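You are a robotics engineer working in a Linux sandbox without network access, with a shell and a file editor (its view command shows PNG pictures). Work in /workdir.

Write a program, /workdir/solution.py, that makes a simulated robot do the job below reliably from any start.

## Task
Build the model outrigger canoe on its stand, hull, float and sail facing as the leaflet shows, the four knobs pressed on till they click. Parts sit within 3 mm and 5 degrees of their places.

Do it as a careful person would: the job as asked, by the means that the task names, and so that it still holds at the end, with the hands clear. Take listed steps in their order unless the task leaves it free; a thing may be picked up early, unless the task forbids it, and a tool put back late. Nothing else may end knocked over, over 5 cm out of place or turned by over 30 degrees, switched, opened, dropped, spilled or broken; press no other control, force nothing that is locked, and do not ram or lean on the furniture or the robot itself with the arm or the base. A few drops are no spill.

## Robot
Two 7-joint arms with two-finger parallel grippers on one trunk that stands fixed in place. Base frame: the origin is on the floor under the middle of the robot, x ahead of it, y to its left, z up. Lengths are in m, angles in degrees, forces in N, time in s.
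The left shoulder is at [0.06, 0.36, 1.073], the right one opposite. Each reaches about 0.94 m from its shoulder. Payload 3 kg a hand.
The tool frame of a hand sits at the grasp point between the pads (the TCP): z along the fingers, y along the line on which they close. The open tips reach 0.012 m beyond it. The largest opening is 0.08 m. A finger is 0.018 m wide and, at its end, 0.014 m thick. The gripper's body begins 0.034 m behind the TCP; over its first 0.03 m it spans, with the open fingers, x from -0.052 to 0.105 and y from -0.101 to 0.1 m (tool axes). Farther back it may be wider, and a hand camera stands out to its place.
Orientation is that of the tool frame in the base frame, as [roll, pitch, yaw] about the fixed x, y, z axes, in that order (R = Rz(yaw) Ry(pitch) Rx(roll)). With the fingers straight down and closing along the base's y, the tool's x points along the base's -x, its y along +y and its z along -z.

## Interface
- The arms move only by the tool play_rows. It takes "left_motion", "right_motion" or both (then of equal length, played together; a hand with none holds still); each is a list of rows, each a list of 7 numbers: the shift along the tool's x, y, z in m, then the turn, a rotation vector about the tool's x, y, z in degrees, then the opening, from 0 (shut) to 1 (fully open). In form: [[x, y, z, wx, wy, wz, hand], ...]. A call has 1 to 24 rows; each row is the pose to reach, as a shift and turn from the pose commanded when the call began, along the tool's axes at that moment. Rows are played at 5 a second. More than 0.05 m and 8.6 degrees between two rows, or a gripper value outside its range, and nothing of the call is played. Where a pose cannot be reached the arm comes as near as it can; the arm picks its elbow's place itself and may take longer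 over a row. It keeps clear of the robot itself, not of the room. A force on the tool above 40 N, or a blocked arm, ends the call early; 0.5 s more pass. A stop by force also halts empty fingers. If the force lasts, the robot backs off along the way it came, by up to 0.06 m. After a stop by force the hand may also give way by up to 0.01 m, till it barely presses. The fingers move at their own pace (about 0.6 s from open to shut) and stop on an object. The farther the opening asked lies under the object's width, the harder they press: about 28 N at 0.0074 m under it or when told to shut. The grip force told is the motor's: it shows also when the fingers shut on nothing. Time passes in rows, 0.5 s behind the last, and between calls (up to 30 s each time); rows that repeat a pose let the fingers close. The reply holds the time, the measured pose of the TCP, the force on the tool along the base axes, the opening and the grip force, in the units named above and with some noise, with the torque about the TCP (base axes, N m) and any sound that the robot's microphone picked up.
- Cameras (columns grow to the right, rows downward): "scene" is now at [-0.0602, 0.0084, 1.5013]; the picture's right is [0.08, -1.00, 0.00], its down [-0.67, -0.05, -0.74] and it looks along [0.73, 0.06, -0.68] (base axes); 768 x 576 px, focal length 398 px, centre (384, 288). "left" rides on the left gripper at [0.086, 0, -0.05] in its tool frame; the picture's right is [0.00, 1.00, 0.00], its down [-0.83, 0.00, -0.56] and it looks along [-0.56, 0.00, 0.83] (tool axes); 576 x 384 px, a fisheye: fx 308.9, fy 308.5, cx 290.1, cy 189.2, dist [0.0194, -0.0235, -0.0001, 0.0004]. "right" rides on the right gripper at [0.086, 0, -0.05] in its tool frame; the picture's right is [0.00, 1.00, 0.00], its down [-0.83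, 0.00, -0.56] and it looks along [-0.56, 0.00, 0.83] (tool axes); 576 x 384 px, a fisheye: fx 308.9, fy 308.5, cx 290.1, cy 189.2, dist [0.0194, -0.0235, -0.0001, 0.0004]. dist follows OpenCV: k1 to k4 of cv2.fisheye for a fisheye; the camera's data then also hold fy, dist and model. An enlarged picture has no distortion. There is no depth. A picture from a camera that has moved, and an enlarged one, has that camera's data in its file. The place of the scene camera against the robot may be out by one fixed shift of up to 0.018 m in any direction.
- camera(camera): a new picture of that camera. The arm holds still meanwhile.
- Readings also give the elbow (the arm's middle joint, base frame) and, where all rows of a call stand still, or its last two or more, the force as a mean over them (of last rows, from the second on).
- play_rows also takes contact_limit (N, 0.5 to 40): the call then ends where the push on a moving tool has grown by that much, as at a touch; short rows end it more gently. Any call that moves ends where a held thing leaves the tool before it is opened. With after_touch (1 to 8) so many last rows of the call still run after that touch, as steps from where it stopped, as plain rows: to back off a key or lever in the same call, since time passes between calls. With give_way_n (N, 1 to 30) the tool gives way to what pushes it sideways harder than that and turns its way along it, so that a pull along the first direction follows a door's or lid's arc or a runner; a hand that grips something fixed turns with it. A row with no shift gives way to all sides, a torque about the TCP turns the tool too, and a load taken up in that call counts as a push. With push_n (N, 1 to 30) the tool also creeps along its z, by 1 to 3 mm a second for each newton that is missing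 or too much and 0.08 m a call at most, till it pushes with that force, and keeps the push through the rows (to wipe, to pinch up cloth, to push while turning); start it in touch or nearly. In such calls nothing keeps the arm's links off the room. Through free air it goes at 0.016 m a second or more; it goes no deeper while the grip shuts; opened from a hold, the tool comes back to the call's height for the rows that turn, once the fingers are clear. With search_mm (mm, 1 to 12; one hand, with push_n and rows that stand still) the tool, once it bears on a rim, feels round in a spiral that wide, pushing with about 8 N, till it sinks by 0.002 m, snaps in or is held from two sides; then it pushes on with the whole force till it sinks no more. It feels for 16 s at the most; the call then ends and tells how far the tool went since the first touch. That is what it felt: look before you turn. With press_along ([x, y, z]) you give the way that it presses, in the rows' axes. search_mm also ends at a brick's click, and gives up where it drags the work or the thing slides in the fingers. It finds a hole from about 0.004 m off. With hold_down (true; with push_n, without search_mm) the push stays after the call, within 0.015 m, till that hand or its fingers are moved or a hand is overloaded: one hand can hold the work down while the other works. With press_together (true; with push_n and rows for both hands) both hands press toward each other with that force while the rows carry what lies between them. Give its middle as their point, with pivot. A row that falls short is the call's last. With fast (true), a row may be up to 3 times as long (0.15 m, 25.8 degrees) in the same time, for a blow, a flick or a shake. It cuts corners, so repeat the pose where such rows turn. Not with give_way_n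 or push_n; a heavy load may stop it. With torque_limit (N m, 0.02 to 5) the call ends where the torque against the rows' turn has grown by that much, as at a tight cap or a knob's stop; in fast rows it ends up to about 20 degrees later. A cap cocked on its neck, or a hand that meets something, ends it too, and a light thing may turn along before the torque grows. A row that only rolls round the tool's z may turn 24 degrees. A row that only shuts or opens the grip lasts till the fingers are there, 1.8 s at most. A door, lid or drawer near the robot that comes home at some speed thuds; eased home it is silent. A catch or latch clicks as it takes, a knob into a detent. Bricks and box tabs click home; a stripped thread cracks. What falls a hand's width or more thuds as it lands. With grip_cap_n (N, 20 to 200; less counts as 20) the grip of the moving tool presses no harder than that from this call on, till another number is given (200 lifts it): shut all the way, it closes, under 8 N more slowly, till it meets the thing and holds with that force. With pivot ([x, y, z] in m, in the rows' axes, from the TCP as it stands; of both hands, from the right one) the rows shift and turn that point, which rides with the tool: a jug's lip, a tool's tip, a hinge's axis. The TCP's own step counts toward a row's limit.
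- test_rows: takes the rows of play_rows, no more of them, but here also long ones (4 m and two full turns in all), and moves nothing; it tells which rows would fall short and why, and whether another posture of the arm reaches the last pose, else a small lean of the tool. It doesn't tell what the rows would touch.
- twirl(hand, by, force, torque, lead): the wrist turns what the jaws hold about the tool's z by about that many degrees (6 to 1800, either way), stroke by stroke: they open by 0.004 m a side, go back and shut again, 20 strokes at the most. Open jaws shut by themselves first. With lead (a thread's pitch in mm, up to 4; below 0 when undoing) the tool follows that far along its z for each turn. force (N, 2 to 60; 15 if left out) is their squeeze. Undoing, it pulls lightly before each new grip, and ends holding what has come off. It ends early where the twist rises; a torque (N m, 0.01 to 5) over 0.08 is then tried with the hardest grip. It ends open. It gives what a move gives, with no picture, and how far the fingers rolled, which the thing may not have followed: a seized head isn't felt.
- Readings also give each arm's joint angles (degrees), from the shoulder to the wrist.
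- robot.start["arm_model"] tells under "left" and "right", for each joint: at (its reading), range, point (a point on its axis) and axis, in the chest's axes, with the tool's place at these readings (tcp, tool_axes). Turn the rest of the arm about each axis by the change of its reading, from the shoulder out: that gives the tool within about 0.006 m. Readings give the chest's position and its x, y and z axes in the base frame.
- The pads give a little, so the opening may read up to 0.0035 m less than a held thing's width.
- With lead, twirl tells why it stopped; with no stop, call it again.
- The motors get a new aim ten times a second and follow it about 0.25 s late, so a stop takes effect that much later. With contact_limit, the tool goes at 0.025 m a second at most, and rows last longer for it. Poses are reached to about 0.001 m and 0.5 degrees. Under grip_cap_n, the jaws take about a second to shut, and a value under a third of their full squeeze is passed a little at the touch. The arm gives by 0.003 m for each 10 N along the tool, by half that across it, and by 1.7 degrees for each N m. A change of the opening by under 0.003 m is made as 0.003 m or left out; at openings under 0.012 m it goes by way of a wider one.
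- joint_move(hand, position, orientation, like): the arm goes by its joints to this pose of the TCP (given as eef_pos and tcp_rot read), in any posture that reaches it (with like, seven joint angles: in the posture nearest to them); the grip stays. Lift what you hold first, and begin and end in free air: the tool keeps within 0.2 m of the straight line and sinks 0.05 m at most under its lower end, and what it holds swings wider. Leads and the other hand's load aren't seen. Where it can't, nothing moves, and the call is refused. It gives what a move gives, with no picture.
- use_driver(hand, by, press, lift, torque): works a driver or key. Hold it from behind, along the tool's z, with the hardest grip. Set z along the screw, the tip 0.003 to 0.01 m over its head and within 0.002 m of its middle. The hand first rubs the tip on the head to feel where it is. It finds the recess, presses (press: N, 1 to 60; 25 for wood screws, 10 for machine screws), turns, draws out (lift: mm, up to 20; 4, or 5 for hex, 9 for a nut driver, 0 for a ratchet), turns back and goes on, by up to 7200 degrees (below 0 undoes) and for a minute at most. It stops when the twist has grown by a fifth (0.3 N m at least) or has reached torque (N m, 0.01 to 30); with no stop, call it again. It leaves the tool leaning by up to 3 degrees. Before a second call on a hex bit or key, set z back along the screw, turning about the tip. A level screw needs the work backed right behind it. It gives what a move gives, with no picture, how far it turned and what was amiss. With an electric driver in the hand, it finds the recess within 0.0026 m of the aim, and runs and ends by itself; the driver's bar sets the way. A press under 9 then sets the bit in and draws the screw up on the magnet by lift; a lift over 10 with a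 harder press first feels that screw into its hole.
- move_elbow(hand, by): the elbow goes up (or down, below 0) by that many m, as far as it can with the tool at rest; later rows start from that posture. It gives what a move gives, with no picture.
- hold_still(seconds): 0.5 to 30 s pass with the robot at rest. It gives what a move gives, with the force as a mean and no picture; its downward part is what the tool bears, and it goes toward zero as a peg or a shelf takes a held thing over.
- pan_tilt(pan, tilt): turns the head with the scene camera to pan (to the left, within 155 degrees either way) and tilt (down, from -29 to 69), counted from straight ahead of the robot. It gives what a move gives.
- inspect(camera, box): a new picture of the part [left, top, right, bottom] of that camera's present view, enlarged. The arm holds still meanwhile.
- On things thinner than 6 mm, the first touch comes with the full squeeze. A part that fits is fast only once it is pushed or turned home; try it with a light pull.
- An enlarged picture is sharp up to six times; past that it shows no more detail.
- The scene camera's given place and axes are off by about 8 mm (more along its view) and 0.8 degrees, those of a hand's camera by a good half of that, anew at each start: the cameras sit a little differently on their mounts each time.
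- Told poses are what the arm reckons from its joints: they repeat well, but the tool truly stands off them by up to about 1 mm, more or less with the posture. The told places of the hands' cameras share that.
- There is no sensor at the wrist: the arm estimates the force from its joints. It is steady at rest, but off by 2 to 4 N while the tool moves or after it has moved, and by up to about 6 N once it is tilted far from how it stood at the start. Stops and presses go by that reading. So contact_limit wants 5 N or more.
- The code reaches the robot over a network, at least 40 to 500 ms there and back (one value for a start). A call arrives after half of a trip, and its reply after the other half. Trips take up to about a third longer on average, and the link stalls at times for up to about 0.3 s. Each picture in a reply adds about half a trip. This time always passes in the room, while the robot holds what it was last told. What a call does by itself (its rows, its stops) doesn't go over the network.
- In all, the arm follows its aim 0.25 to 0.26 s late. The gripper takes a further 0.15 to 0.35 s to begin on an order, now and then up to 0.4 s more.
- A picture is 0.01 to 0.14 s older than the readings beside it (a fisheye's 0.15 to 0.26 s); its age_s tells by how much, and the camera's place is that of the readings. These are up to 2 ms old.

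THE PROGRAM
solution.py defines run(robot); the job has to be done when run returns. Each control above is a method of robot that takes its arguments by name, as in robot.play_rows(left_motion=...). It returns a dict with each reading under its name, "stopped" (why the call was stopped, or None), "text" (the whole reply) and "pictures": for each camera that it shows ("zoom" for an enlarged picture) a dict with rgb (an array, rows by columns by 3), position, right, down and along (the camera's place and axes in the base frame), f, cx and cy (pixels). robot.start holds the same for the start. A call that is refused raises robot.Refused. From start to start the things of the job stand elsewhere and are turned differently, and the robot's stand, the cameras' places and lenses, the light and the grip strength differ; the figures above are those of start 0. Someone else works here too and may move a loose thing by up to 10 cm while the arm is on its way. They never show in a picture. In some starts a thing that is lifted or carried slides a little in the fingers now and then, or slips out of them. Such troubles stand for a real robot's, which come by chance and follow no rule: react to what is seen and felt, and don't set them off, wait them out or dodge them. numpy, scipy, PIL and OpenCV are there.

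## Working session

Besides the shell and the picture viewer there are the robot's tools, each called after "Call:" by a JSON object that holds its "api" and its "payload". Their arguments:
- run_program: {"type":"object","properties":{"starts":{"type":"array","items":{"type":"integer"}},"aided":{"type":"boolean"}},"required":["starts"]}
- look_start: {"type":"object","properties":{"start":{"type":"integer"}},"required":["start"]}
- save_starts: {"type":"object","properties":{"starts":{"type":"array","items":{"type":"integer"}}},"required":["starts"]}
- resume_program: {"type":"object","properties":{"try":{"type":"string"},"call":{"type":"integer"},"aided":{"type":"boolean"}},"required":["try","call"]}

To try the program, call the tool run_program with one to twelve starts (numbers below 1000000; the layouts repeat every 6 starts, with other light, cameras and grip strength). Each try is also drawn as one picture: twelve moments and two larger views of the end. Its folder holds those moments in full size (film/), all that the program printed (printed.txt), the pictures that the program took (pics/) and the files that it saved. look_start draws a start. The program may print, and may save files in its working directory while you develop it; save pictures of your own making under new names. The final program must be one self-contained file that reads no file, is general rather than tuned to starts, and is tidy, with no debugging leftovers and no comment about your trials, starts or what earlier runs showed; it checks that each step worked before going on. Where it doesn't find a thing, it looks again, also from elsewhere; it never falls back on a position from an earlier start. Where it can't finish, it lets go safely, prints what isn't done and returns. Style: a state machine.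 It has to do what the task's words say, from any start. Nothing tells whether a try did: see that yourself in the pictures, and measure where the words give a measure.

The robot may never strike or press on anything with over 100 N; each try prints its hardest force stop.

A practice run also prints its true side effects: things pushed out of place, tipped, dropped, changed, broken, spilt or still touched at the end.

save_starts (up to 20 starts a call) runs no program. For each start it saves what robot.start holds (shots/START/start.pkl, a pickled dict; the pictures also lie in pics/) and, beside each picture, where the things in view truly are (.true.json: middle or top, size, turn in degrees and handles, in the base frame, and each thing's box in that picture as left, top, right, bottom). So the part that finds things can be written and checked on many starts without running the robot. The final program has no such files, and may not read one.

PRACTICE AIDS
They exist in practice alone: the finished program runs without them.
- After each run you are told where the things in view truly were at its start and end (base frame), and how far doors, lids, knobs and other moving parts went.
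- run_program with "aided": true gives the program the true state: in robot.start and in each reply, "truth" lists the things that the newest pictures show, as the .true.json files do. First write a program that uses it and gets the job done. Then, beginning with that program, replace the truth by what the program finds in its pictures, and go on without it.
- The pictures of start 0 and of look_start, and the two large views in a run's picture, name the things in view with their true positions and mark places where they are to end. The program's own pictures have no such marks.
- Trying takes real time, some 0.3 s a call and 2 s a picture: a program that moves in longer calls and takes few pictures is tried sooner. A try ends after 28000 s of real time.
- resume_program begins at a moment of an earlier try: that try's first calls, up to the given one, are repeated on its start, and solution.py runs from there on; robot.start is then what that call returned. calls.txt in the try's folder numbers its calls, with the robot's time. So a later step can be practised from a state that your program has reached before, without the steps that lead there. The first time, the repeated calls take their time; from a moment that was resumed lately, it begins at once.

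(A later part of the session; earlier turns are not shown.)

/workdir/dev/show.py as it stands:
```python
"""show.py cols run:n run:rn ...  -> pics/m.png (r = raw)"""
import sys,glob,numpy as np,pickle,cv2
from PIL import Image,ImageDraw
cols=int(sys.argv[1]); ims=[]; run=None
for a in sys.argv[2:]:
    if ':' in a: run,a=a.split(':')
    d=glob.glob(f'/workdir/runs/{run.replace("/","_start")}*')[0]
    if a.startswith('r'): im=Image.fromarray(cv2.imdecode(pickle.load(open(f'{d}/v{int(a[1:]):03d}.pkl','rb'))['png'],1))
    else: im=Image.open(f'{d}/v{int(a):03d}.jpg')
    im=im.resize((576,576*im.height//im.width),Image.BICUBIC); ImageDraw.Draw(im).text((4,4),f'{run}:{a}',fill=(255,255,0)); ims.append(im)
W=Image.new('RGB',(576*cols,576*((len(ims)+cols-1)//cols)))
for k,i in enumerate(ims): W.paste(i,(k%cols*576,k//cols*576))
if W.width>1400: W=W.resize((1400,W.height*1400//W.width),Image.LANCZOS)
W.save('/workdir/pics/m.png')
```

```bash
cd /workdir && sed -n 48,235p src/60_room.py
```

```text
    boom=[((x, 0, 13.5), yaw, 14, abs(x) / 25) for x in range(-60, 61, 12) for yaw in (0, 180)],
    knob=[((0, 0, 13.5), yaw, 16, 0) for yaw in range(0, 360, 30)],
    sail=[((0, 0, 212), yaw, 12, 0) for yaw in range(0, 360, 30)])
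TILTS = (0, 8, -8, 16, -16, 24, -24, 32, 40)

# Where a part that lies anyhow can be pinched (mm), the line on which the fingers close, the width and how poor that is.
X, Y, Z = np.eye(3)
PINCHES = dict(
    hull=[((x, 0, 39), Y, 48, abs(x) / 15) for x in (0, -15, 15, -30, 30)]
    + [((side * x, 0, 55), X, width, 2) for x, width in ((PIN_X, 6), (PEG_X, 20)) for side in (-1, 1)],
    float=[((x, 0, 19), Y, 24, abs(x) / 40) for x in (0, -25, 25, -78, 78)]
    + [((x, 0, 19), turn('x', roll) @ Y, 23, 2) for x in (-78, 78) for roll in range(20, 180, 20)]
    + [((x, 0, z), X, width, cost) for x in (-PIN_X, PIN_X) for z, width, cost in ((42, 12, 0), (47, 12, 1), (58, 6, 3))],
    cover=[((40, 0, 32), Y, 8, 0), ((-39, 0, 6), Y, 41, 0), ((40, 0, 32), turn('y', 15) @ X, 13.5, 1),
           ((-42, 0, 6), Z, 11.4, 1), ((-4, -11, 6), Z, 11.4, 1), ((-4, 11, 6), Z, 11.4, 1)],
    seat=[((0, 0, 14.5), Y, 48, 0), ((0, 0, 9), Z, 18.3, 0)] + [((0, y, 14.5), X, 22, 0) for y in (0, -15, 15)],
    boom=[((x, 0, 5), line, width, abs(x) / 40) for x in range(-60, 61, 20) for line, width in ((Y, 14), (Z, 9.7))],
    knob=[((0, 0, 6), turn('z', yaw) @ X, 16, 0) for yaw in range(0, 180, 15)] + [((0, 0, 7.5), Z, 15, 1)],
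    sail=[((0, 0, 40), turn('z', yaw) @ X, 12, 0) for yaw in range(0, 180, 20)])
LEANS = np.array([frame(rotation=Rotation.from_rotvec((x, y, 0), degrees=True).as_matrix())
                  for x, y in itertools.product(range(-180, 181, 10), repeat=2) if np.hypot(x, y) <= 180])


def spare_to_grip(kind):
    return (20 if kind == 'sail' else 12) * MM


def spare_to_release(kind):
    return (20 if kind == 'sail' else 7) * MM


def grip_in_part(point, yaw, tilt):
    """A tilted tool keeps the fingertips' lowest corner as high as an upright one does."""
    pose = tool_pose(np.array(point) * MM, yaw, tilt)
    rise = 12 * (np.cos(tilt * DEG) - 1) + 9 * abs(np.sin(tilt * DEG))
    return shifted(pose, np.r_[-6 * pose[:2, 2], rise] * MM)


def grips_on(thing):
    """The grips on a thing, by number: (tool pose in the thing's frame, width, how poor it is)."""
    if not thing.astray:
        return {number: (grip_in_part(point, yaw, tilt), width * MM, cost + abs(tilt) / 10)
                for number, ((point, yaw, width, cost), tilt) in enumerate(itertools.product(GRIPS[thing.kind], TILTS))}
    grips, up, floor = {}, thing.pose[2, :3], thing.corners[:, 2].min() + 0.5 * MM
    ways = itertools.product(PINCHES[thing.kind], (-1, 1), range(0, 360, 8), (0, 3 * MM, 6 * MM))
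    for number, ((point, line, width, cost), side, tilt, rise) in enumerate(ways):
        across = unit(np.cross(line, (1, 2, 3)))
        along = across * np.cos(tilt * DEG) + np.cross(line, across) * np.sin(tilt * DEG)
        if abs(line @ up) > 0.5 or along @ up > -0.6:
            continue
        grip = frame((point - 4 * along) * MM, np.c_[np.cross(side * line, along), side * line, along])
        rise += max(0, floor - gripper_bottom((thing.pose @ grip)[None], width * MM + spare_to_grip(thing.kind))[0])
        if rise < 10 * MM and -rise * along @ up < 7 * MM:
            grip = shifted(grip, rise * up)
            cost += 4 * abs(line @ up) + (1 + along @ up) + rise / (6 * MM)
            if thing.kind != 'sail':
                cost += ways_down(thing, inverse(grip), width * MM)[0][0]
            grips[number] = grip, width * MM, cost
    return grips


def ways_down(thing, in_tool, width):
    """(cost, pose over the origin) to let a load go in: the more upright and the less it falls, the better.

    The sail can't stand by itself, so it is laid down.
    """
    poses = LEANS[LEANS[:, 2, :3] @ in_tool[2, :3] < -0.17].copy()
    gripper = gripper_bottom(poses @ inverse(in_tool), width + spare_to_release(thing.kind)) - 0.3 * MM
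    part = lowest(poses, thing.shape.extremes)
    poses[:, 2, 3] = -np.minimum(part, gripper)
    lean = np.arccos(poses[:, 2, 2].clip(-1, 1)) / DEG
    costs = np.abs(lean - 90 * (thing.kind == 'sail')) / 10 + (part + poses[:, 2, 3]) / (5 * MM)
    return [(costs[index], poses[index]) for index in np.argsort(costs)[:8]]


def gripper_bottom(poses, opening):
    """Per tool pose: the height of the gripper's lowest point, less the room to leave there."""
    boxes = gripper_boxes(opening)
    return ((corners_of(boxes) @ poses[:, 2, :3].T).min(1) - boxes[:, 6:]).min(0) + poses[:, 2, 3]


def corners_of(boxes):
    return np.stack([boxes[:, index] for index in itertools.product((0, 3), (1, 4), (2, 5))], 1)


def gripper_boxes(opening):
    """Rows of (low corner, high corner, room to leave) in the tool frame."""
    gap = opening / MM / 2
    boxes = [(-25, -102, -46, 25, 102, -34, 3), (-32, -102, -100, 32, 102, -45, 3), (-53, -19, -90, -25, 19, -43, 3),
             (68, -17, -80, 106, 17, -39, 3), (25, -17, -100, 70, 17, -52, 3), (-48, -48, -160, 48, 48, -100, 5)]
    for side in (-1, 1):
        for x, near, far, low, high, room in ((9, 0, 14.5, -6, 12, 0.7), (10.5, 8, 22, -15, -6, 1), (12, 3, 27, -34, -15, 2)):
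            y = sorted((side * (gap + near), side * (gap + far)))
            boxes.append((-x, y[0], low, x, y[1], high, room))
    return np.array(boxes) * MM


@dataclass(eq=False)
class Thing:
    """A thing is built in once it has a step; it is astray when it doesn't stand upright on the table."""
    kind: str
    pose: np.ndarray
    step: Step = None
    astray: bool = False

    @property
    def shape(self):
        return SHAPES[self.kind]

    @property
    def middle(self):
        return carry(self.pose, self.shape.middle)

    @property
    def corners(self):
        return carry(self.pose, self.shape.corners)

    @property
    def cloud(self):
        return carry(self.pose, self.shape.cloud)


def cloud_of(things):
    return np.concatenate([np.zeros((0, 3))] + [thing.cloud for thing in things])


def canoe(stand, steps):
    """The stand at this pose with what these steps build on it."""
    bases = dict(stand=stand)
    for step in STEPS[:2]:
        bases[step.kind] = step.goal(bases)
    return [Thing('stand', stand)] + [Thing(step.kind, step.goal(bases), step) for step in steps]


@dataclass
class Load:
    thing: Thing
    in_tool: np.ndarray
    width: float
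    pinched: bool

    def is_gone(self, width):
        return width < 2 * MM or width < 0.6 * self.width


@dataclass
class Plan:
    """Which hand takes a thing how, and which of the offered goals it serves."""
    hand: Hand
    grip: np.ndarray
    width: float
    goal: int
    cost: float
    choice: tuple


class Clearance:
    """The room that the table, the wall and some points leave for one hand at one opening, with or without a load."""

    def __init__(self, room, hand, opening, points, load=None):
        self.room, self.arm, self.boxes, self.points, self.load = room, hand.arm, gripper_boxes(opening), points, load

    def gaps(self, poses, boxes):
        """Per pose and box: its distance from the nearest obstacle, less the room to leave."""
        corners, gaps = corners_of(boxes), []
        for pose in poses:
            placed = carry(pose, corners)
            low, high = placed.min((0, 1)) - 0.02, placed.max((0, 1)) + 0.02
            local = carry(inverse(pose), self.points[np.all((self.points > low) & (self.points < high), 1)])[:, None]
            outside = np.maximum(np.maximum(boxes[:, :3] - local, local - boxes[:, 3:6]), 0)
            to_points = np.sqrt(np.einsum('pbi,pbi->pb', outside, outside).min(0, initial=0.02 ** 2))
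            to_room = np.minimum(placed[..., 2].min(1) - self.room.height, low[1] - self.room.right)
            gaps.append(np.minimum(to_points, to_room) - boxes[:, 6])
        return np.array(gaps)

    def arm_fits(self, poses):
        joints, reached = self.arm.solve(np.array(poses))
        balls = self.arm.balls(joints)
        _, right, bottom = balls.min((0, 1)) - BALL
        if not reached.all() or bottom < self.room.height or right < self.room.right + 0.015:
            return False
        tall = cKDTree(np.r_[self.points[self.points[:, 2] > bottom], [(9, 9, 9)]])
        return tall.query(balls, distance_upper_bound=0.1)[0].min() > BALL

    def approach(self, pose, height):
        """What it costs to come straight down on this pose; None where the arm can't."""
        poses = [raised(pose, rise) for rise in np.linspace(0, height, 4)]
        gaps = self.gaps(poses, self.boxes)
```

```bash
cd /workdir && sed -n 1,340p src/80_job.py
```

```text
# --------------------------------------------------------- the state machine

REST = dict(left=(0.45, 0.55, 1.05), right=(0.42, -0.36, 1.05))
OVERVIEWS = [dict(left=(0.55, 0.29, 1.12), right=(0.53, -0.16, 1.13)),
             dict(left=(0.66, 0.42, 1.1), right=(0.62, -0.02, 1.12)),
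             dict(left=(0.62, 0.12, 1.1), right=(0.6, -0.34, 1.12))]
HALVES = dict(left=(-0.12, 0.62), right=(-0.52, 0.25))
HOVER, ENTRY, HANDOVER = 2.5 * MM, 4 * MM, 70 * MM
TIGHT = ('cover', 'seat', 'sail')
PROBES = [(0, 0), (0, 0), (-1, 0), (1, 0), (0, 1), (0, -1), (-2, 0), (2, 0)]
LEAD = dict(hull=0.6 * MM, float=0.6 * MM, knob=0.4 * MM)
PRESS_LIMIT = 35
PATIENCE, TROUBLE, DETOUR = 40, 3, 1


def say(*words):
    print(*words, flush=True)


class Skills:
    """Moving and looking, as the states need them."""

    def __init__(self, robot):
        readings = dict(robot.start)
        self.hands = {side: Hand(robot, side, readings) for side in ('left', 'right')}
        self.room = Room()

    def other(self, hand):
        return self.hands['left' if hand.side == 'right' else 'right']

    def free_hands(self):
        return [hand for hand in self.hands.values() if not hand.load]

    def go(self, hand, target):
        way = self.room.route(hand, target)
        if way is None:
            raise Trouble(f'there is no free way for the {hand.side} hand')
        hand.move(*way, stride=0.02 if hand.load else 0.04, roomy=True)

    def rest(self, hand):
        if not hand.load and apart(hand.pose, tool_pose(REST[hand.side]))[0] > 0.02:
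            self.go(hand, tool_pose(REST[hand.side]))

    def travel(self, hand, target):
        self.rest(self.other(hand))
        self.go(hand, target)

    def grasp(self, thing, make_plan):
        """Look at the thing from close by and grip it; the plan is checked anew for the pose that is seen."""
        plan = make_plan(None)
        for _ in range(3):
            if plan is None:
                break
            hand = plan.hand
            hand.opening = plan.width + spare_to_grip(thing.kind)
            self.travel(hand, raised(thing.pose @ plan.grip, 0.045))
            self.find(hand.look(thing.corners, 0.15), thing, leeway(thing))
            if thing.astray:
                self.room.settle(thing)
            former, plan = plan, make_plan(plan)
            if plan and plan.choice == former.choice:
                self.close_in(thing, plan)
                return plan
        raise Trouble(f'no grip on the {thing.kind} holds up at a closer look')

    def close_in(self, thing, plan):
        """Grip the thing where the hand's camera sees it, which takes out the arm's own error."""
        hand = plan.hand
        hand.move(raised(thing.pose @ plan.grip, 0.025))
        pose = self.see(hand.look(thing.corners, 0.12), thing, leeway(thing, closely=True))
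        hand.move(raised(pose @ plan.grip, 0.012), stride=0.012)
        hand.move(pose @ plan.grip, stride=0.006)
        seen = inverse(hand.pose) @ pose
        hand.grip(0)
        if not max(plan.width - 6 * MM, 2.5 * MM) < hand.width < plan.width + (6 if thing.astray else 2) * MM:
            self.room.forget(thing)
            raise Lost(f'the fingers shut on {hand.width / MM:.0f} mm, not on the {thing.kind}')
        in_tool = inverse(plan.grip)
        in_tool[[0, 2], 3] = seen[[0, 2], 3]
        hand.load = Load(thing, in_tool, hand.width, thing.astray)

    def lift(self, hand):
        """Draw the load up, the sail along its mast, and see how it hangs in the fingers."""
        thing = hand.load.thing
        if thing.kind == 'sail' and not thing.astray:
            hand.move(shifted(hand.pose, thing.pose[:3, 2] * 0.04), stride=0.008)
        else:
            clear = shifted(hand.pose, self.room.way_out(hand))
            hand.move(clear, raised(clear, 0.02), stride=0.008)
        self.find_load(hand.look(thing.corners, 0.2), hand)

    def release(self, hand, kind, way_out):
        hand.load = None
        hand.grip(hand.width + MM + spare_to_release(kind))
        hand.move(shifted(hand.pose, way_out), stride=0.01)

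    def set_down(self, hand, places):
        """Lower the load on the first of the places that the hand can serve, and let go."""
        room, thing, back = self.room, hand.load.thing, inverse(hand.load.in_tool)
        places = (place for batch in places for place in itertools.islice(room.places_for_load(hand, batch), 6))
        place = next((place for place in places if room.route(hand, raised(place, 0.02) @ back)), None)
        if place is None:
            raise Trouble(f'there is no free place for the {thing.kind}')
        self.travel(hand, raised(place, 0.02) @ back)
        with suppress(Lost):
            self.find_load(hand.look(thing.corners, 0.2), hand)
        hand.move(raised(place, 0.008) @ inverse(hand.load.in_tool), stride=0.006)
        hand.touch_down(thing.pose[2, 3] - place[2, 3])
        self.release(hand, thing.kind, UP * 0.04)
        thing.pose = place

    def overview(self, places):
        """A wide view of its half of the table from each hand."""
        views = []
        for side, hand in self.hands.items():
            hand.opening = 0.0
            self.travel(hand, tool_pose(places[side], tilt=-18))
            hand.grip(0)
            views.append(hand.look([(x, y, self.room.height) for x in (0.5, 1.0) for y in HALVES[side]], 0))
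        return views

    def examine(self, kind, point):
        """Look at a point closely from several sides; a part of this kind that lies there joins the room."""
        room, radius, views = self.room, SHAPES[kind].radius, []
        hand, poses = max(((hand, room.lookouts(hand, point, radius)) for hand in self.free_hands()),
                          key=lambda pair: len(pair[1]) - np.linalg.norm(pair[0].pose[:3, 3] - point))
        around = point + np.array(list(itertools.product((-1, 1), (-1, 1), (0,)))) * (0.03 + 0.8 * radius)
        for pose in poses:
            hand.opening = FULL_OPENING
            self.travel(hand, pose)
            views.append(hand.look(around, 0.0, detail=2.5))
        thing = recognise(room, views, kind) if len(views) > 1 else None
        room.things += [thing] if thing else []
        return thing

    def see(self, view, thing, spread):
        """A thing's pose in the view; it has to be about where it is expected."""
        room = self.room
        fit = sight(view, thing, spread, room.scene(thing))
        if fit.merit < (0.4 if thing in room.built() else 0.58):
            room.forget(thing)
            raise Lost(f'the {thing.kind} is not where it was')
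        return fit.pose

    def find(self, view, thing, spread):
        """Update a thing's pose from the view. The stand and what lies in its cradles are expected level."""
        room = self.room
        if thing.kind == 'stand' or (thing.step and thing.step.base == 'stand'):
            room.shift(thing, level(thing.pose, room.height + CRADLE * MM * (thing.kind != 'stand')))
        room.shift(thing, self.see(view, thing, spread))

    def find_load(self, view, hand):
        """Update how the load lies in the fingers: it slides along the pads and swings between them."""
        thing, axes = hand.load.thing, hand.pose[:3, :3]
        lever, scene = thing.pose[:3, 3] - hand.pose[:3, 3], self.room.scene(thing)
        fit = sight(view, thing, spread_of((1, 0.4, 1), (0.6, 1.5, 1), axes, lever), scene)
        for enough, mm, degrees in ((0.8, (5, 0.7, 7), (2, 10, 3)), (0.6, (5, 1.5, 7), (8, 20, 8))):
            if min(fit.quality, fit.proof) < enough:
                slid = sight(view, thing, spread_of(mm, degrees, axes, lever), scene)
                fit = slid if slid.merit > fit.merit + 0.05 else fit
        self.accept_load(fit, hand)

    def accept_load(self, fit, hand):
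        if fit.merit < 0.62:
            raise Lost(f'the {hand.load.thing.kind} is not seen in the fingers')
        hand.load.thing.pose, hand.load.in_tool = fit.pose, inverse(hand.pose) @ fit.pose


class Planner(Skills):
    """What to take next, where to put what is in the way, and where to slide the stand."""

    def __init__(self, robot):
        super().__init__(robot)
        self.step = self.stand_home = self.work_place = None

    def stand_is_away(self):
        return apart(self.room.the('stand').pose, self.work_place)[0] > 0.02

    def track(self):
        """The stand all along its way to the work place, and the whole canoe there."""
        stand = self.room.the('stand').pose
        if not self.stand_is_away():
            return canoe(stand, STEPS)
        way = [Thing('stand', between(stand, self.work_place, share)) for share in (0, 0.3, 0.6)]
        return way + canoe(self.work_place, STEPS)

    def plan_step(self, thing, step, without=(), keep=None):
        """A plan for the step with this thing, among the things as they will stand when its turn comes."""
        room, earlier, away = self.room, STEPS[:STEPS.index(step)], self.stand_is_away()
        if thing.astray:
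            return None
        built = room.built()
        if away or step is not self.step:
            built = canoe(self.work_place if away else room.the('stand').pose, earlier)
        gone = {other.kind for other in earlier + [step]} if step is not self.step else ()
        rest = [other for other in room.others(thing, *room.built(), *without) if other.kind not in gone]
        bases = {other.kind: other.pose for other in built}
        goals = [step.goal(bases, twist) for twist in TWISTS.get(step.kind, (0,))]
        if step.kind == 'hull' and away:
            return room.plan([self.hands['right']], thing, goals, step.depth, room.built() + rest, built + rest, keep)
        return room.plan(self.free_hands(), thing, goals, step.depth, built + rest, keep=keep)

    def next_step_for(self, thing):
        return next(step for step in self.room.to_do() if step.kind == thing.kind)

    def in_the_way(self, thing, pose):
        """Whether the stand would run into the thing at this pose, or the canoe would all but shut it in."""
        track, placed = cloud_of(self.track()), Thing(thing.kind, pose)
        gaps, nearest = cKDTree(track).query(placed.cloud)
        if not 0.012 < gaps.min() < 0.15:
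            return gaps.min() < 0.15
        placed.pose = shifted(pose, 6 * MM * unit((track[nearest[gaps.argmin()]] - placed.middle) * (1, 1, 0)))
        return self.plan_step(placed, self.next_step_for(thing), [thing]) is None

    def free_places(self, thing, rest=np.eye(4)):
        return self.room.free_places(thing, self.room.others(thing) + self.track(), rest)

    def spare_places(self, thing):
        """A free place to which the thing can be taken, and from which it can be fitted; or none."""
        room, hands = self.room, self.free_hands()
        if room.plan(hands, thing, [None]) is None:
            return []
        if thing.kind == 'hull' and lean_of(thing.pose) > 30:
            upright = level(shifted(thing.pose, -0.01 * thing.pose[:3, 2]), thing.corners[:, 2].min())
            return [upright] if room.plan(hands, thing, [upright]) else [None]
        if thing.astray:
            return [None]
        places = (place for place in self.free_places(thing)[:60] if room.plan(hands, thing, [place])
                  and self.plan_step(Thing(thing.kind, place), self.next_step_for(thing), [thing])
                  and not self.in_the_way(thing, place))
        return list(itertools.islice(places, 1))

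    def places_to_let_go(self, hand):
        """Batches of poses for the load, from the most upright that the grip allows on."""
        room, thing = self.room, hand.load.thing
        for _, rest in ways_down(thing, hand.load.in_tool, hand.width):
            if thing.kind != 'hull':
                yield self.free_places(thing, rest)
            yield room.free_places(thing, room.others(thing), rest)

    def neighbours(self, thing):
        """The loose parts that keep the hands off this one."""
        room, hands = self.room, self.free_hands()
        near = [other for other in room.loose() if other is not thing and other.kind != 'sail'
                and np.linalg.norm(other.middle - thing.middle) < 0.13 + other.shape.radius + thing.shape.radius]
        return near if room.plan(hands, thing, [None], around=room.others(thing, *near)) else []

    def handle(self):
        """The stand is slid by the float, or by its cradle while that is empty."""
        return next((thing for thing in self.room.built() if thing.kind == 'float'), self.room.the('stand'))

    def plan_slide(self, place, keep=None):
        room, handle = self.room, self.handle()
        goal = place @ inverse(room.the('stand').pose) @ handle.pose
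        around = room.slid(place, handle) + room.others(*room.riders())
        return room.plan(self.free_hands(), handle, [goal], around_goal=around, keep=keep)

    def stand_places(self, thing):
        """Places near by to which the stand can be slid so that the thing is no longer shut in, the best first."""
        room, options = self.room, []
        for shift in itertools.product((0, -0.015, 0.03, 0.06), (0, -0.04, 0.04, -0.08, 0.08), [0]):
            place = shifted(room.the('stand').pose, shift)
            if any(shift) and thing not in room.riders() and room.can_slide(place):
                around = room.slid(place) + room.others(thing, *room.riders())
                plan = room.plan(self.free_hands(), thing, [None], around=around)
                options += [(plan.cost + 20 * np.linalg.norm(shift), place)] if plan else []
        return (place for _, place in sorted(options, key=lambda option: option[0]) if self.plan_slide(place))


class Job(Planner):
    """Each state is a method that returns the next state."""

    def __init__(self, robot):
        super().__init__(robot)
        self.hand = self.thing = self.place = None
        self.twist = self.attempt = 0
        self.patience, self.unsure, self.doubts = PATIENCE, False, []

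    def run(self):
        state = self.calibrate
        while state:
            try:
                state = state() if self.patience > 0 else self.give_up()
            except (Trouble, ValueError) as trouble:
                say('Trouble:', trouble)
                self.patience -= TROUBLE
                state = self.recover

    # ---- the joint that is being made

    def goal(self):
        return self.step.goal({thing.kind: thing.pose for thing in self.room.built()}, self.twist)

    def miss(self):
        """How far the load's joint is off its place, along the axes of the room."""
        return carry(self.thing.pose, self.step.joint) - carry(self.goal(), self.step.joint)

    def look_at_joint(self, mm, lean=0.25):
        """Update the poses of the load and of its base from one picture."""
        hand, step = self.hand, self.step
        around = np.array(list(itertools.product((-1, 1), repeat=3))) * (0.09, 0.09, 0)
        joint = carry(self.goal(), step.joint)
        if step.kind == 'sail':
            return self.look_at_foot(joint + UP * step.depth, mm)
        view = hand.look(np.r_[self.thing.corners, joint + around])
        self.find_load(view, hand)
        for kind in {'boom': ('hull', 'float'), 'hull': ()}.get(step.kind, (step.base,)):
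            give = 0.15 if kind == 'stand' else lean
            self.find(view, self.room.the(kind), spread_of([mm, mm, 0.3 + give], [give, give, mm / 2]))

    def look_at_foot(self, hole, mm):
        """The mast's foot hangs far below the camera, so it takes a much enlarged picture."""
        hand, sail, hull = self.hand, self.thing, self.room.the('hull')
        former = sail.pose
        self.find_load(hand.look(sail.corners), hand)
        view = hand.look([hole, sail.pose[:3, 3]], 0.16, detail=5)
        self.find(view, hull, on_table('hull', mm, 0.2))
        spread = spread_of(0.2, (0.3, 0.3, 0.7), lever=sail.pose[:3, 3] - hand.pose[:3, 3])
        new, old = (sight(view, Thing('foot', pose), spread, self.room.scene(sail)) for pose in (sail.pose, former))
        self.accept_load(old if old.merit > new.merit + 0.05 else new, hand)

    def in_place(self, thing):
        distance, angle = apart(thing.pose, self.goal())
        return distance < 3.5 * MM and (lean_of(thing.pose) if thing.kind == 'knob' else angle) < 3.5

    # ---- states: finding things

    def calibrate(self):
        for side, hand in self.hands.items():
            for places in OVERVIEWS:
                if hand.trust < 0.65:
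                    hand.move(tool_pose(places[side]), stride=0.04, roomy=True)
                    hand.calibrate()
        return self.survey

    def survey(self):
        """Find the table and all that stands on it, from further places where something is missing."""
        room = self.room
        for places in OVERVIEWS:
            views = self.overview(places)
```

```bash
cd /workdir && sed -n 340,680p src/80_job.py
```

```text
            views = self.overview(places)
            if room.front is None:
                for hand, view in zip(self.hands.values(), views):
                    top = itertools.product(np.linspace(0.56, 0.95, 40), np.linspace(*HALVES[hand.side], 70), [room.height])
                    hand.balance = view.balance = view.tint_at(np.array(list(top)))
                measure_table(room, views)
            take_stock(room, views, KIT)
            if not room.missing():
                break
        self.stand_home = room.the('stand').pose
        self.work_place = flat(room.front + 0.1, self.stand_home[1, 3], room.height, -90)
        return self.review if room.missing() else self.choose

    def review(self):
        """See what is still where it was, and look closely wherever a missing part may lie."""
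        room, self.unsure = self.room, False
        for places in OVERVIEWS:
            views = self.overview(places)
            if places is OVERVIEWS[0]:
                confirm(room, views)
            take_stock(room, views, ('leaflet', 'holder', 'sail'))
            for kind in (kind for kind in room.missing() if kind in PINCHES):
                for _ in range(KIT[kind] - len(room.all(kind))):
                    if not any(self.examine(kind, point) for point in leads(room, views, kind)):
                        break
            if not room.missing():
                break
        return self.choose

    # ---- states: making room

    def choose(self):
        """The next step in the leaflet's order, and the part for it; first, though, what has to be set aside."""
        room = self.room
        if not room.to_do():
            return self.return_stand
        if self.step is not room.to_do()[0]:
            self.step, self.twist = room.to_do()[0], 0
        parts = [thing for thing in room.loose() if thing.kind == self.step.kind]
        if not parts:
            raise Lost(f'no {self.step.kind} is in sight')
        for self.thing, self.twist in itertools.product(parts, TWISTS.get(self.step.kind, (0,))):
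            if self.in_place(self.thing):
                return self.press if self.step.kind == 'knob' else self.fitted
        crowded = self.step.kind == 'hull' or self.stand_is_away()
        if self.set_aside(thing for thing in room.loose() if (thing.kind != 'sail' or thing in parts) and (
                thing.astray or (crowded and thing.kind not in ('hull', 'sail') and self.in_the_way(thing, thing.pose)))):
            return self.pick_aside
        if self.step.kind != 'hull' and self.stand_is_away():
            self.place = self.work_place
            if room.can_slide(self.place) and self.plan_slide(self.place):
                return self.slide_stand
            self.work_place = room.the('stand').pose
        plans = [(self.plan_step(thing, self.step), thing) for thing in parts]
        if any(plan for plan, _ in plans):
            self.thing = min((pair for pair in plans if pair[0]), key=lambda pair: pair[0].cost)[1]
            return self.pick
        return self.make_room

    def set_aside(self, things):
        """Choose the first of the things for which there is a spare place."""
        for self.thing in things:
            for self.place in self.spare_places(self.thing):
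                return True
        return False

    def make_room(self):
        """No grip serves both ends: move the part itself, else what lies next to it, else the stand."""
        parts = [thing for thing in self.room.loose() if thing.kind == self.step.kind]
        if self.set_aside(thing for thing in parts if thing.kind != 'sail'):
            return self.pick_aside
        for thing in parts:
            near = sorted(self.neighbours(thing), key=lambda other: cKDTree(other.cloud).query(thing.middle)[0])
            if self.set_aside(near):
                return self.pick_aside
            for self.place in self.stand_places(thing):
                return self.slide_stand
        raise Trouble(f'no grip serves the {self.step.name}')

    def pick_aside(self):
        self.patience -= DETOUR
        self.hand = self.grasp(self.thing, lambda keep: self.room.plan(
            self.free_hands(), self.thing, [self.place], keep=keep)).hand
        if self.thing.astray and self.place is not None:
            return self.roll_up
        self.lift(self.hand)
        return self.hold_up if self.thing.kind == 'sail' else self.put_down

    def roll_up(self):
        """The hull is too heavy to hang by a pin, so it is rolled onto its keel where it lies."""
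        hand, hull = self.hand, self.thing
        poses = np.array([between(hull.pose, self.place, share / 8) for share in range(1, 9)])
        poses[:, 2, 3] += self.place[2, 3] + MM - lowest(poses, hull.shape.extremes)
        hand.move(*poses @ inverse(hand.load.in_tool), stride=0.006)
        self.release(hand, 'hull', UP * 0.04)
        return self.look_again

    def put_down(self):
        """Set the load down, at the spare place if there is one."""
        spare = [] if self.place is None else [self.place[None]]
        self.set_down(self.hand, itertools.chain(spare, self.places_to_let_go(self.hand)))
        return self.look_again

    def look_again(self):
        """See how the thing that was let go has come to rest."""
        room, thing, self.place = self.room, self.thing, None
        if thing.astray or lean_of(thing.pose) > 1:
            room.forget(thing)
            if not self.examine(thing.kind, thing.middle):
                raise Lost(f'the {thing.kind} is not where it was let go')
        else:
            self.find(self.hand.look(thing.corners, 0.15), thing, on_table(thing.kind))
        return self.review if self.unsure else self.choose

    def hold_up(self):
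        """A fallen sail is held upright by its lower end, for the other hand to take it by its top."""
        room, hand, sail = self.room, self.hand, self.thing
        inward = -1 if hand.side == 'left' else 1
        grid = itertools.product((0.06, 0.14), (0.58, 0.68, 0.48), (-0.15, -0.08, 0, 0.1), range(0, 360, 20))
        places = np.array([flat(x, y * inward, room.height + z, yaw) for z, x, y, yaw in grid])
        places = places[(places @ inverse(hand.load.in_tool))[:, 1, 2] * inward > 0.3]
        clearance = Clearance(room, hand, hand.width + spare_to_release('sail'), cloud_of(room.others(sail)))
        for place in room.places_for_load(hand, places):
            held, holding = Thing('sail', place), place @ inverse(hand.load.in_tool)
            if (room.is_clear(held, sail) and clearance.is_free([holding, holding @ frame((0, 0, -HANDOVER))], 0)
                    and self.plan_step(held, self.step, [sail]) and room.route(hand, holding)):
                self.travel(hand, holding)
                self.find_load(hand.look(sail.corners), hand)
                sail.astray = False
                return self.pick
        raise Trouble('there is no place at which both hands reach the sail')

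    def hold_aside(self):
        """The far cradle is out of reach, and the hull has lain in the stand's way: hold it aside for a while."""
        room, hand = self.room, self.hand
        places = np.array([flat(room.front + x, self.work_place[1, 3] - 0.37, room.height + z, -90)
                           for z in (0.035, 0.07) for x in (0.08, 0.04, 0)])
        place = next((place for place in room.places_for_load(hand, places)
                      if room.is_clear(Thing('hull', place), self.thing)), places[-1])
        self.travel(hand, place @ inverse(hand.load.in_tool))
        self.place = self.work_place
        return self.slide_stand

    def slide_stand(self):
        room, stand = self.room, self.room.the('stand')
        self.patience -= DETOUR
        hand = self.grasp(self.handle(), lambda keep: self.plan_slide(self.place, keep)).hand
        hand.load, in_tool = None, inverse(hand.pose) @ level(stand.pose, room.height)
        try:
            hand.move(self.place @ inverse(in_tool), stride=0.01)
        finally:
            room.shift(stand, level(hand.pose @ in_tool, room.height))
        self.release(hand, 'stand', UP * 0.1)
        self.find(hand.look(stand.corners), stand, on_table('stand'))
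        self.place = None
        if self.other(hand).load:
            return self.bring
        return self.review if any(thing.astray for thing in room.things) else self.choose

    # ---- states: fitting a part

    def pick(self):
        thing, self.place = self.thing, None
        plan = self.grasp(thing, lambda keep: self.plan_step(thing, self.step, keep=keep))
        self.hand, self.twist = plan.hand, TWISTS.get(thing.kind, (0,))[plan.goal]
        helper = self.other(self.hand)
        if helper.load:
            self.release(helper, thing.kind, -HANDOVER * helper.pose[:3, 2])
        self.lift(self.hand)
        return self.hold_aside if self.stand_is_away() else self.bring

    def bring(self):
        hand, step = self.hand, self.step
        if step.kind == 'hull':
            stand, sightings = self.room.the('stand'), []
            for side in (-0.17, 0.07):
                self.travel(hand, self.goal() @ flat(0.04, side, 0.09) @ inverse(hand.load.in_tool))
                sightings.append(self.see(hand.look(stand.corners), stand, spread_of([2, 2, 0.5], [0.15, 0.15, 1])))
            stand.pose = between(*sightings, 0.5)
        self.travel(hand, raised(self.goal(), step.depth + 0.02) @ inverse(hand.load.in_tool))
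        self.look_at_joint(2.5)
        self.attempt = 0
        return self.align

    def align(self):
        """Hold the part just over its place, square to it."""
        hand, height = self.hand, self.step.depth + HOVER
        for _ in range(3):
            hand.move(raised(self.goal(), height + 3 * MM) @ inverse(hand.load.in_tool), stride=0.006)
            self.look_at_joint(0.8)
            distance, angle = apart(self.thing.pose, raised(self.goal(), height + 3 * MM))
            if distance < 2 * MM and angle < 0.7:
                break
        play = (0.4 if self.step.kind in TIGHT else 1) * MM
        probe = np.array(PROBES[self.attempt]) * (play + 0.2 * MM) - (LEAD.get(self.step.kind, 0), 0)
        aim = turn('z', heading(hand.pose) / DEG) @ np.r_[probe, height]
        for gain in (1, 0.8, 0.6, 0.6, 0.6, 0.6, 0.6, 0.6):
            hand.hop((aim - self.miss()) * (gain, gain, 1))
            if np.linalg.norm((self.miss() - aim)[:2]) < 0.6 * play:
                break
        return self.enter

    def enter(self):
        """Lower the part a little way in; where it stays on the rim, try again close by."""
        hand, step = self.hand, self.step
        short = hand.sink(self.miss()[2] - (step.depth - ENTRY) * (step.base != 'stand'))
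        self.look_at_joint(0.8, 1.5 if step.kind == 'cover' else 0.25)
        if self.miss()[2] < step.depth - 2.6 * MM and short < 2.5 * MM:
            return self.seat
        hand.move(raised(hand.pose, 0.008 + max(short, 0)), stride=0.004)
        self.attempt += 1
        if self.attempt == len(PROBES):
            raise Trouble(f'the {step.name} does not go in')
        self.look_at_joint(1.5)
        return self.align

    def seat(self):
        hand, knob = self.hand, self.step.kind == 'knob'
        short = hand.sink(self.miss()[2] - (1.5 if knob else 0.5) * MM)
        if short > 1.5 * MM:
            hand.move(raised(hand.pose, short - MM), stride=0.004)
        self.release(hand, self.step.kind, UP * (0.02 if knob else 0.04))
        self.thing.pose = self.goal()
        return self.press if knob else self.check

    def press(self):
        """A knob would slide in the pads, so it is pressed home with the shut fingertips."""
        hand, knob = self.hand, self.thing
        top = carry(self.goal(), (0, 0, knob.shape.high[2]))
        if np.linalg.norm(hand.pose[:3, 3] - top) > 0.03:
            plan = self.room.plan(self.free_hands(), Thing('knob', self.goal()), [None], around=self.room.others(knob))
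            if plan is None:
                raise Trouble(f'no hand reaches the {self.step.name}')
            hand = self.hand = plan.hand
            self.travel(hand, raised(self.goal() @ plan.grip, 0.025))
        hand.grip(0)
        for _ in range(3):
            self.find(hand.look(knob.corners, 0.3), knob, spread_of([1.5, 1.5, 0.5], 1))
            hand.move(tool_pose(top + UP * 0.0165, heading(hand.pose) / DEG), stride=0.004)
            clicked = hand.press(PRESS_LIMIT)
            hand.move(raised(hand.pose, 0.015), stride=0.008)
            if clicked:
                return self.fitted
        self.doubts.append(f'the {self.step.name} was pressed hard, but no click was heard')
        return self.fitted

    def check(self):
        """See that the part sits in its place; one that doesn't has to be taken out again."""
        room, thing, step = self.room, self.thing, self.step
        view = self.hand.look(thing.corners, 0.3)
        if step.base != 'stand':
            self.find(view, room.the(step.base), on_table('hull', 1, 0.5))
        thing.pose = self.goal()
        self.find(view, thing, spread_of([1, 1, 2], [2, 2, 1]))
        if self.in_place(thing):
            return self.fitted
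        room.forget(thing)
        raise Trouble(f'the {step.name} does not sit in its place')

    def fitted(self):
        if self.step.base != 'stand':
            self.thing.pose = self.goal()
        self.thing.step, self.thing.astray, self.patience = self.step, False, PATIENCE
        return self.choose

    # ---- states: the end, and troubles

    def return_stand(self):
        """Push the stand back to where it stood, with two fingertips against its near edge."""
        room, stand = self.room, self.room.the('stand')
        pusher = tool_pose((0, -0.094, 0.0175), -90, 30)
        behind = stand.pose @ flat(0, -0.01, 0) @ pusher
        points = cloud_of(room.others(*room.built()))
        pushes = np.arange(self.stand_home[0, 3] - stand.pose[0, 3], 0.01, -0.01)
        for push, hand in itertools.product(pushes, self.hands.values()):
            place = shifted(stand.pose, (push, 0, 0))
            if (room.can_slide(place) and hand.arm.solve((place @ pusher)[None])[1][0]
                    and Clearance(room, hand, FULL_OPENING, points).approach(behind, 0.05) is not None):
                break
        else:
            return self.finish
        hand.opening = FULL_OPENING
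        self.travel(hand, shifted(behind, -0.06 * behind[:3, 2]))
        hand.move(behind, stride=0.01)
        hand.move(stand.pose @ pusher, stride=0.003)
        hand.move(place @ pusher, stride=0.005)
        room.shift(stand, place)
        hand.move(place @ flat(0, -0.03, 0.01) @ pusher, shifted(place @ pusher, (-0.1, 0, 0.12)), stride=0.01)
        self.find(hand.look(stand.corners), stand, on_table('stand', 10, 4))
        return self.finish

    def finish(self):
        for hand in self.hands.values():
            self.rest(hand)
        if apart(self.room.the('stand').pose, self.stand_home)[0] > 0.04:
            self.doubts.append('the stand is not back where it stood')
        say('The canoe is built' + (', but ' + '; '.join(self.doubts) if self.doubts else '') + '.')
        return None

    def recover(self):
        """Free the hands, put down what is still held, and look at the table anew."""
        self.unsure, self.place = True, None
        for hand in self.hands.values():
            if hand.load and hand.load.is_gone(hand.width):
                self.room.forget(hand.load.thing)
                hand.load = None
            if not hand.load and hand.opening == 0 and hand.width > 2 * MM:
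                hand.grip(hand.width + 0.008)
            if hand.pose[2, 3] < 0.98:
                with suppress(Bumped):
                    hand.move(raised(hand.pose, 0.04), stride=0.01)
        for hand in self.hands.values():
            if hand.load:
                self.hand, self.thing = hand, hand.load.thing
                self.room.things += [self.thing] * (self.thing not in self.room.things)
                if self.thing.kind == 'sail':
                    return self.hold_up if hand.load.pinched else self.bring
                return self.put_down
        return self.survey if self.work_place is None else self.review

    def give_up(self):
        for hand in self.hands.values():
            with suppress(Trouble, ValueError):
                if hand.load and not hand.load.is_gone(hand.width):
                    self.set_down(hand, self.places_to_let_go(hand))
            with suppress(Trouble, ValueError):
                for _ in range(10):
                    if hand.load and not hand.load.is_gone(hand.width):
                        hand.touch_down(np.clip(hand.load.thing.corners[:, 2].min() - self.room.height, 0, 0.04))
            with suppress(Trouble, ValueError):
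                self.release(hand, 'stand', UP * 0.02)
                self.rest(hand)
        say('Not done:', ', '.join(step.name for step in self.room.to_do()) or 'putting the stand back')
        return None


def run(robot):
    Job(robot).run()
```

```bash
cd /workdir && awk '/^c13[0-9] /{p=1} p{print} /^c200 /{exit}' runs/044_start44/log.txt | cut -c1-170
```

```text
c130 227.5 play_rows r 8  [669.3  75.7 821.3] yaw 91 F [0.3 1.6 0.7] w 48.1 g 28 j3 -8 j7 -59 ey -0.17 
c132 view 25 right f=259
   fit hull q 0.86 p 0.86 c 0.43 n 565 d [-0.07 -0.04 -0.   -0.01  0.08 -0.1 ] at [669.1  75.9 783.6] -89.5 [ 0.  -0.4]
== align hull (call 132, 53s cpu)
c133 230.8 play_rows r 3  [669.7  75.8 806.9] yaw 91 F [-0.5 -0.4 -0.1] w 48.1 g 29 j3 -8 j7 -59 ey -0.17 
c135 view 26 right f=259
   fit hull q 0.87 p 0.87 c 0.54 n 566 d [-0.    0.01  0.   -0.    0.01 -0.01] at [669.6  76.1 769.1] -89.5 [ 0.  -0.4]
c136 234.5 play_rows r 6  [669.8  75.9 804.5] yaw 91 F [ 0.1 -1.4 -1.5] w 48.1 g 29 j3 -8 j7 -59 ey -0.17 
   MISS hull align enter probe 0 [-0.15  0.23  8.75]
== enter hull (call 136, 54s cpu)
c137 236.2 play_rows r 5  [670.7  75.7 798.1] yaw 91 F [-3.2 -2.7  4.8] w 48.1 g 28 j3 -7 j7 -59 ey -0.17 
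c139 view 27 right f=259
   fit hull q 0.87 p 0.87 c 0.40 n 563 d [-0.01  0.03  0.01  0.05  0.01  0.  ] at [670.7  76.2 760. ] -89.5 [-0.  -0.9]
   MISS hull enter seat probe 0 [-0.07 -0.72  2.37]
== seat hull (call 139, 54s cpu)
c140 238.9 play_rows r 1  [670.7  75.6 797.9] yaw 91 F [-4.6 -3.5  7. ] w 48.1 g 28 j3 -7 j7 -59 ey -0.17 
c141 239.8 play_rows r 1  [670.7  75.6 797.9] yaw 91 F [-4.5 -3.4  7. ] w 48.1 g 29 j3 -7 j7 -59 ey -0.17 
c142 241.8 play_rows r 2  [670.8  75.5 797.9] yaw 91 F [1.2 0.6 1.2] w 56.0 g 0 j3 -7 j7 -59 ey -0.17 
c143 243.5 play_rows r 5  [670.3  75.7 834.1] yaw 91 F [ 0.9  1.6 -0.6] w 56.0 g 0 j3 -8 j7 -59 ey -0.17 
== check hull (call 143, 54s cpu)
c145 view 28 right f=218
   fit hull q 0.90 p 0.88 c 0.64 n 491 d [ 0.21  0.22 -0.79 -0.01  0.18 -0.37] at [670.2  76.5 756.9] -90.0 [-0.1 -0.4]
== fitted hull (call 145, 55s cpu)
== choose hull (call 145, 55s cpu)
== pick float (call 145, 56s cpu)
c146 249.4 play_rows r 6  [597.7 -48.4 942. ] yaw 64 F [ 0.7 -0.7  0.7] w 56.0 g 0 j3 -16 j7 -39 ey -0.24 
c147 250.8 joint_move r   [597.9 -48.6 941.7] yaw 64 F [ 0.3 -1.5  0.6] w 56.0 g 0 j3 1 j7 -34 ey -0.27 
c148 252.7 play_rows r 6  [ 490.9 -235.2 1006.9] yaw 26 F [2.  0.5 0.6] w 56.0 g 0 j3 -6 j7 -8 ey -0.36 
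c149 254.3 play_rows r 4  [ 420.2 -360.7 1049.6] yaw -0 F [1.5 1.  0.6] w 56.0 g 0 j3 -10 j7 5 ey -0.39 
c150 257.8 play_rows l 6  [579.7 502.4 887.5] yaw -0 F [-0.2  0.8  0.2] w 35.6 g 0 j3 -4 j7 -17 ey 0.40 
c151 259.4 play_rows l 5  [660.7 501.2 806. ] yaw -0 F [-0.7  0.4  0.4] w 35.6 g 0 j3 -3 j7 -15 ey 0.41 
c153 view 29 left f=292
   fit float q 0.90 p 0.84 c 0.80 n 297 d [-0.38  0.57 -0.06  0.01 -0.01  0.04] at [674.7 501.6 739.9] 0.1 [-0. -0.]
c154 262.5 play_rows l 1  [659.3 501.1 786.3] yaw 1 F [0.2 1.2 0. ] w 35.6 g 0 j3 -3 j7 -15 ey 0.41 
c156 view 30 left f=289
   fit float q 0.91 p 0.89 c 0.85 n 310 d [ 0.38 -0.04 -0.37  0.01 -0.02  0.  ] at [675.1 501.6 739.5] 0.1 [-0. -0.]
c157 265.4 play_rows l 2  [660.4 502.  773.4] yaw 0 F [-0.2 -0.1  0. ] w 35.6 g 0 j3 -2 j7 -15 ey 0.41 
c158 266.6 play_rows l 3  [660.1 501.6 760. ] yaw 0 F [-1.2  0.8  1.4] w 35.6 g 0 j3 -2 j7 -15 ey 0.41 
c159 268.1 play_rows l 2  [660.  501.6 760.1] yaw 0 F [-1.   0.8  1.4] w 22.7 g 29 j3 -2 j7 -15 ey 0.41 
c160 269.4 play_rows l 3  [659.7 501.4 780.1] yaw 0 F [-0.3  0.9 -2.1] w 22.7 g 29 j3 -3 j7 -15 ey 0.41 
c162 view 31 left f=242
   fit float q 0.90 p 0.92 c 1.00 n 273 d [-0.22  0.17  0.07  0.22 -0.29  0.14] at [674.6 501.7 759.6] 0.1 [ 0.  -0.2]
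== bring float (call 162, 59s cpu)
c163 276.3 play_rows l 12  [595.5 501.3 951.3] yaw 0 F [ 1.5  0.5 -0.4] w 22.7 g 29 j3 -4 j7 -15 ey 0.39 
c164 279.3 play_rows l 12  [577.5 304.4 886.7] yaw -43 F [ 0.4  2.6 -0.4] w 22.7 g 29 j3 7 j7 -34 ey 0.35 
c165 282.6 play_rows l 12  [574.   91.1 803.4] yaw -90 F [-1.2  1.3 -0.8] w 22.7 g 29 j3 15 j7 -50 ey 0.29 
c166 283.8 joint_move l   [573.7  91.  804. ] yaw -89 F [-1.  -0.2  0. ] w 22.7 g 29 j3 1 j7 -60 ey 0.26 
c168 view 32 left f=270
   fit float q 0.70 p 0.67 c 1.00 n 304 d [ 0.18  0.19 -0.93  0.56 -0.27  0.03] at [574.3  76.8 782.3] -89.3 [-0.9 -1. ]
   fit float q 0.90 p 0.91 c 1.00 n 300 d [ 1.06  0.17 -0.49  0.32 -3.8  -0.16] at [575.2  76.7 782.8] -89.5 [-4.4 -0.7]
   fit stand q 0.79 p 0.75 c 0.87 n 215 d [ 0.74 -0.53  0.15 -0.01  0.01 -0.07] at [625.4  75.6 740.2] -89.7 [0. 0.]
== align float (call 168, 62s cpu)
c169 287.4 play_rows l 3  [575.7  90.3 789.3] yaw -90 F [-1.4  0.8  0.4] w 22.7 g 30 j3 4 j7 -63 ey 0.26 
c171 view 33 left f=269
   fit float q 0.90 p 0.91 c 1.00 n 296 d [ 0.   -0.01 -0.03  0.01 -0.03 -0.  ] at [575.6  75.4 768.5] -89.5 [-0.2  0.1]
   fit stand q 0.76 p 0.75 c 0.89 n 270 d [-0.07 -0.56 -0.08  0.    0.01  0.07] at [625.3  75.  739.9] -89.6 [ 0. -0.]
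c172 291.3 play_rows l 6  [574.6  90.  786.3] yaw -90 F [0.1 1.  0.5] w 22.7 g 29 j3 4 j7 -62 ey 0.26 
   MISS float align enter probe 0 [-0.57 -0.25  8.46]
== enter float (call 172, 63s cpu)
c173 293.0 play_rows l 5  [574.6  90.2 778.4] yaw -90 F [-1.4  2.2  2.8] w 22.7 g 29 j3 4 j7 -62 ey 0.26 
c175 view 34 left f=266
   fit float q 0.90 p 0.91 c 1.00 n 294 d [ 0.01 -0.01  0.08 -0.05 -0.   -0.  ] at [574.5  75.3 757.6] -89.5 [-0.2  0.1]
   fit stand q 0.75 p 0.74 c 0.70 n 305 d [-0.14 -0.07  0.27  0.08 -0.02  0.01] at [625.2  74.9 740.3] -89.6 [-0.  -0.1]
   MISS float enter seat probe 0 [-0.76 -0.19  0.31]
== seat float (call 175, 63s cpu)
c176 295.8 play_rows l 1  [574.5  90.1 778.4] yaw -90 F [-0.5  1.4  1.1] w 22.7 g 29 j3 4 j7 -62 ey 0.26 
c177 297.6 play_rows l 2  [574.5  90.1 778.4] yaw -90 F [-1.1  1.2  1.3] w 30.6 g 0 j3 4 j7 -62 ey 0.26 
c178 299.2 play_rows l 5  [574.8  89.6 818.2] yaw -90 F [-0.8  1.2 -1.1] w 30.6 g 0 j3 4 j7 -62 ey 0.27 
== check float (call 178, 63s cpu)
c180 view 35 left f=249
   fit float q 0.91 p 0.89 c 0.79 n 262 d [ 0.13  0.87 -0.55 -0.08 -0.07  0.21] at [574.8  75.4 756.7] -89.4 [-0.1  0. ]
== fitted float (call 180, 64s cpu)
== choose float (call 180, 64s cpu)
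== pick bow cover (call 180, 64s cpu)
c181 303.9 play_rows l 6  [629.4 173.6 884.4] yaw -119 F [0.4 0.  0.3] w 19.6 g 0 j3 6 j7 -98 ey 0.31 
c182 305.8 play_rows l 6  [709.  301.8 882.7] yaw -161 F [-0.9  0.9 -0.5] w 19.6 g 0 j3 9 j7 -151 ey 0.36 
c183 307.6 play_rows l 5  [749.9 366.1 818.8] yaw 177 F [-0.5  1.1  1. ] w 19.6 g 0 j3 12 j7 -176 ey 0.39 
c185 view 36 left f=391
   fit cover q 0.90 p 0.89 c 0.19 n 272 d [-4.73 -2.29 -0.02  0.   -0.   -1.2 ] at [785.7 360.7 740. ] 176.0 [-0. -0.]
c186 310.2 play_rows l 1  [746.2 363.5 799.4] yaw 176 F [-0.4 -0.3  0.9] w 19.6 g 0 j3 12 j7 -177 ey 0.40 
c188 view 37 left f=343
   fit cover q 0.89 p 0.86 c 0.92 n 259 d [-0.02 -0.06 -0.66 -0.    0.   -0.09] at [785.6 360.7 739.3] 175.9 [ 0. -0.]
c189 312.8 play_rows l 2  [745.6 363.3 785.6] yaw 176 F [-0.7  1.3  1.3] w 19.6 g 0 j3 12 j7 -177 ey 0.40 
c190 314.1 play_rows l 3  [745.7 363.2 773.3] yaw 176 F [-0.3  0.2  0.9] w 19.6 g 0 j3 11 j7 -177 ey 0.40 
c191 315.5 play_rows l 2  [745.7 363.5 773.4] yaw 176 F [-0.4  0.2  1.1] w 7.9 g 29 j3 11 j7 -177 ey 0.40 
c192 316.8 play_rows l 3  [745.1 363.9 792.9] yaw 176 F [-1.3  1.6 -1.1] w 7.9 g 29 j3 12 j7 -177 ey 0.40 
c194 view 38 left f=280
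   fit cover q 0.91 p 0.89 c 1.00 n 252 d [ 0.18 -0.07  0.02 -0.04  0.06  0.05] at [785.3 360.7 758.9] 175.5 [0.2 0. ]
== bring bow cover (call 194, 66s cpu)
c195 323.2 play_rows l 12  [741.4 172.7 837.2] yaw -146 F [-0.9  2.4 -0.8] w 7.0 g 29 j3 7 j7 -127 ey 0.30 
c196 326.5 play_rows l 12  [736.4 -56.8 866.9] yaw -101 F [-0.3  1.7  0.8] w 7.0 g 29 j3 0 j7 -70 ey 0.19 
c197 328.1 play_rows l 5  [ 671.  -113.7  867. ] yaw -90 F [0.9 1.2 0.1] w 7.2 g 29 j3 -1 j7 -52 ey 0.17 
c199 view 39 left f=265
   fit cover q 0.19 p 0.21 c 0.42 n 235 d [-0.47 -0.58 -0.33 -0.71  0.26  0.85] at [670.6 -74.  832.8] -89.0 [0.2 0.7]
   fit cover q 0.87 p 0.81 c 1.00 n 107 d [  1.64 -14.97 -30.46 -24.42  -1.61  -0.64] at [672.7 -88.3 802.7] -90.9 [-1.5 23.6]
   fit hull q 0.28 p 0.29 c 0.23 n 274 d [-0.91 -0.46  0.18  0.02 -0.03  1.11] at [669.9  75.  757.2] -88.9 [-0. -0.]
SAY Trouble: the hull is not where it was
== recover bow cover (call 199, 68s cpu)
c200 332.0 play_rows l 5  [ 671.4 -113.3  907.8] yaw -90 F [-0.8  0.9 -1.2] w 7.2 g 29 j3 -0 j7 -52 ey 0.18 
```

```bash
cd /workdir && python3 dev/show.py 2 044/44:r32 r35 r36 r39 && ls runs/044_start44 | head -60
```

```text
calls.txt
film
film.png
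log.txt
pics
printed.txt
s0000_calibrate.pkl
s0014_survey.pkl
s0029_choose.pkl
s0029_pick_aside.pkl
s0045_put_down.pkl
s0055_look_again.pkl
s0057_choose.pkl
s0057_pick_aside.pkl
s0073_put_down.pkl
s0083_look_again.pkl
s0085_choose.pkl
s0085_pick.pkl
s0101_hold_aside.pkl
s0103_slide_stand.pkl
s0119_bring.pkl
s0132_align.pkl
s0136_enter.pkl
s0139_seat.pkl
s0143_check.pkl
s0145_choose.pkl
s0145_fitted.pkl
s0145_pick.pkl
s0162_bring.pkl
s0168_align.pkl
s0172_enter.pkl
s0175_seat.pkl
s0178_check.pkl
s0180_choose.pkl
s0180_fitted.pkl
s0180_pick.pkl
s0194_bring.pkl
s0199_recover.pkl
s0200_put_down.pkl
s0210_look_again.pkl
s0212_review.pkl
s0248_choose.pkl
s0248_pick_aside.pkl
s0266_put_down.pkl
s0273_look_again.pkl
s0275_choose.pkl
s0275_pick_aside.pkl
s0288_put_down.pkl
s0297_look_again.pkl
s0299_choose.pkl
s0299_make_room.pkl
s0299_recover.pkl
s0300_review.pkl
s0312_choose.pkl
s0312_make_room.pkl
s0312_recover.pkl
s0312_review.pkl
s0326_choose.pkl
s0326_make_room.pkl
s0326_recover.pkl
```

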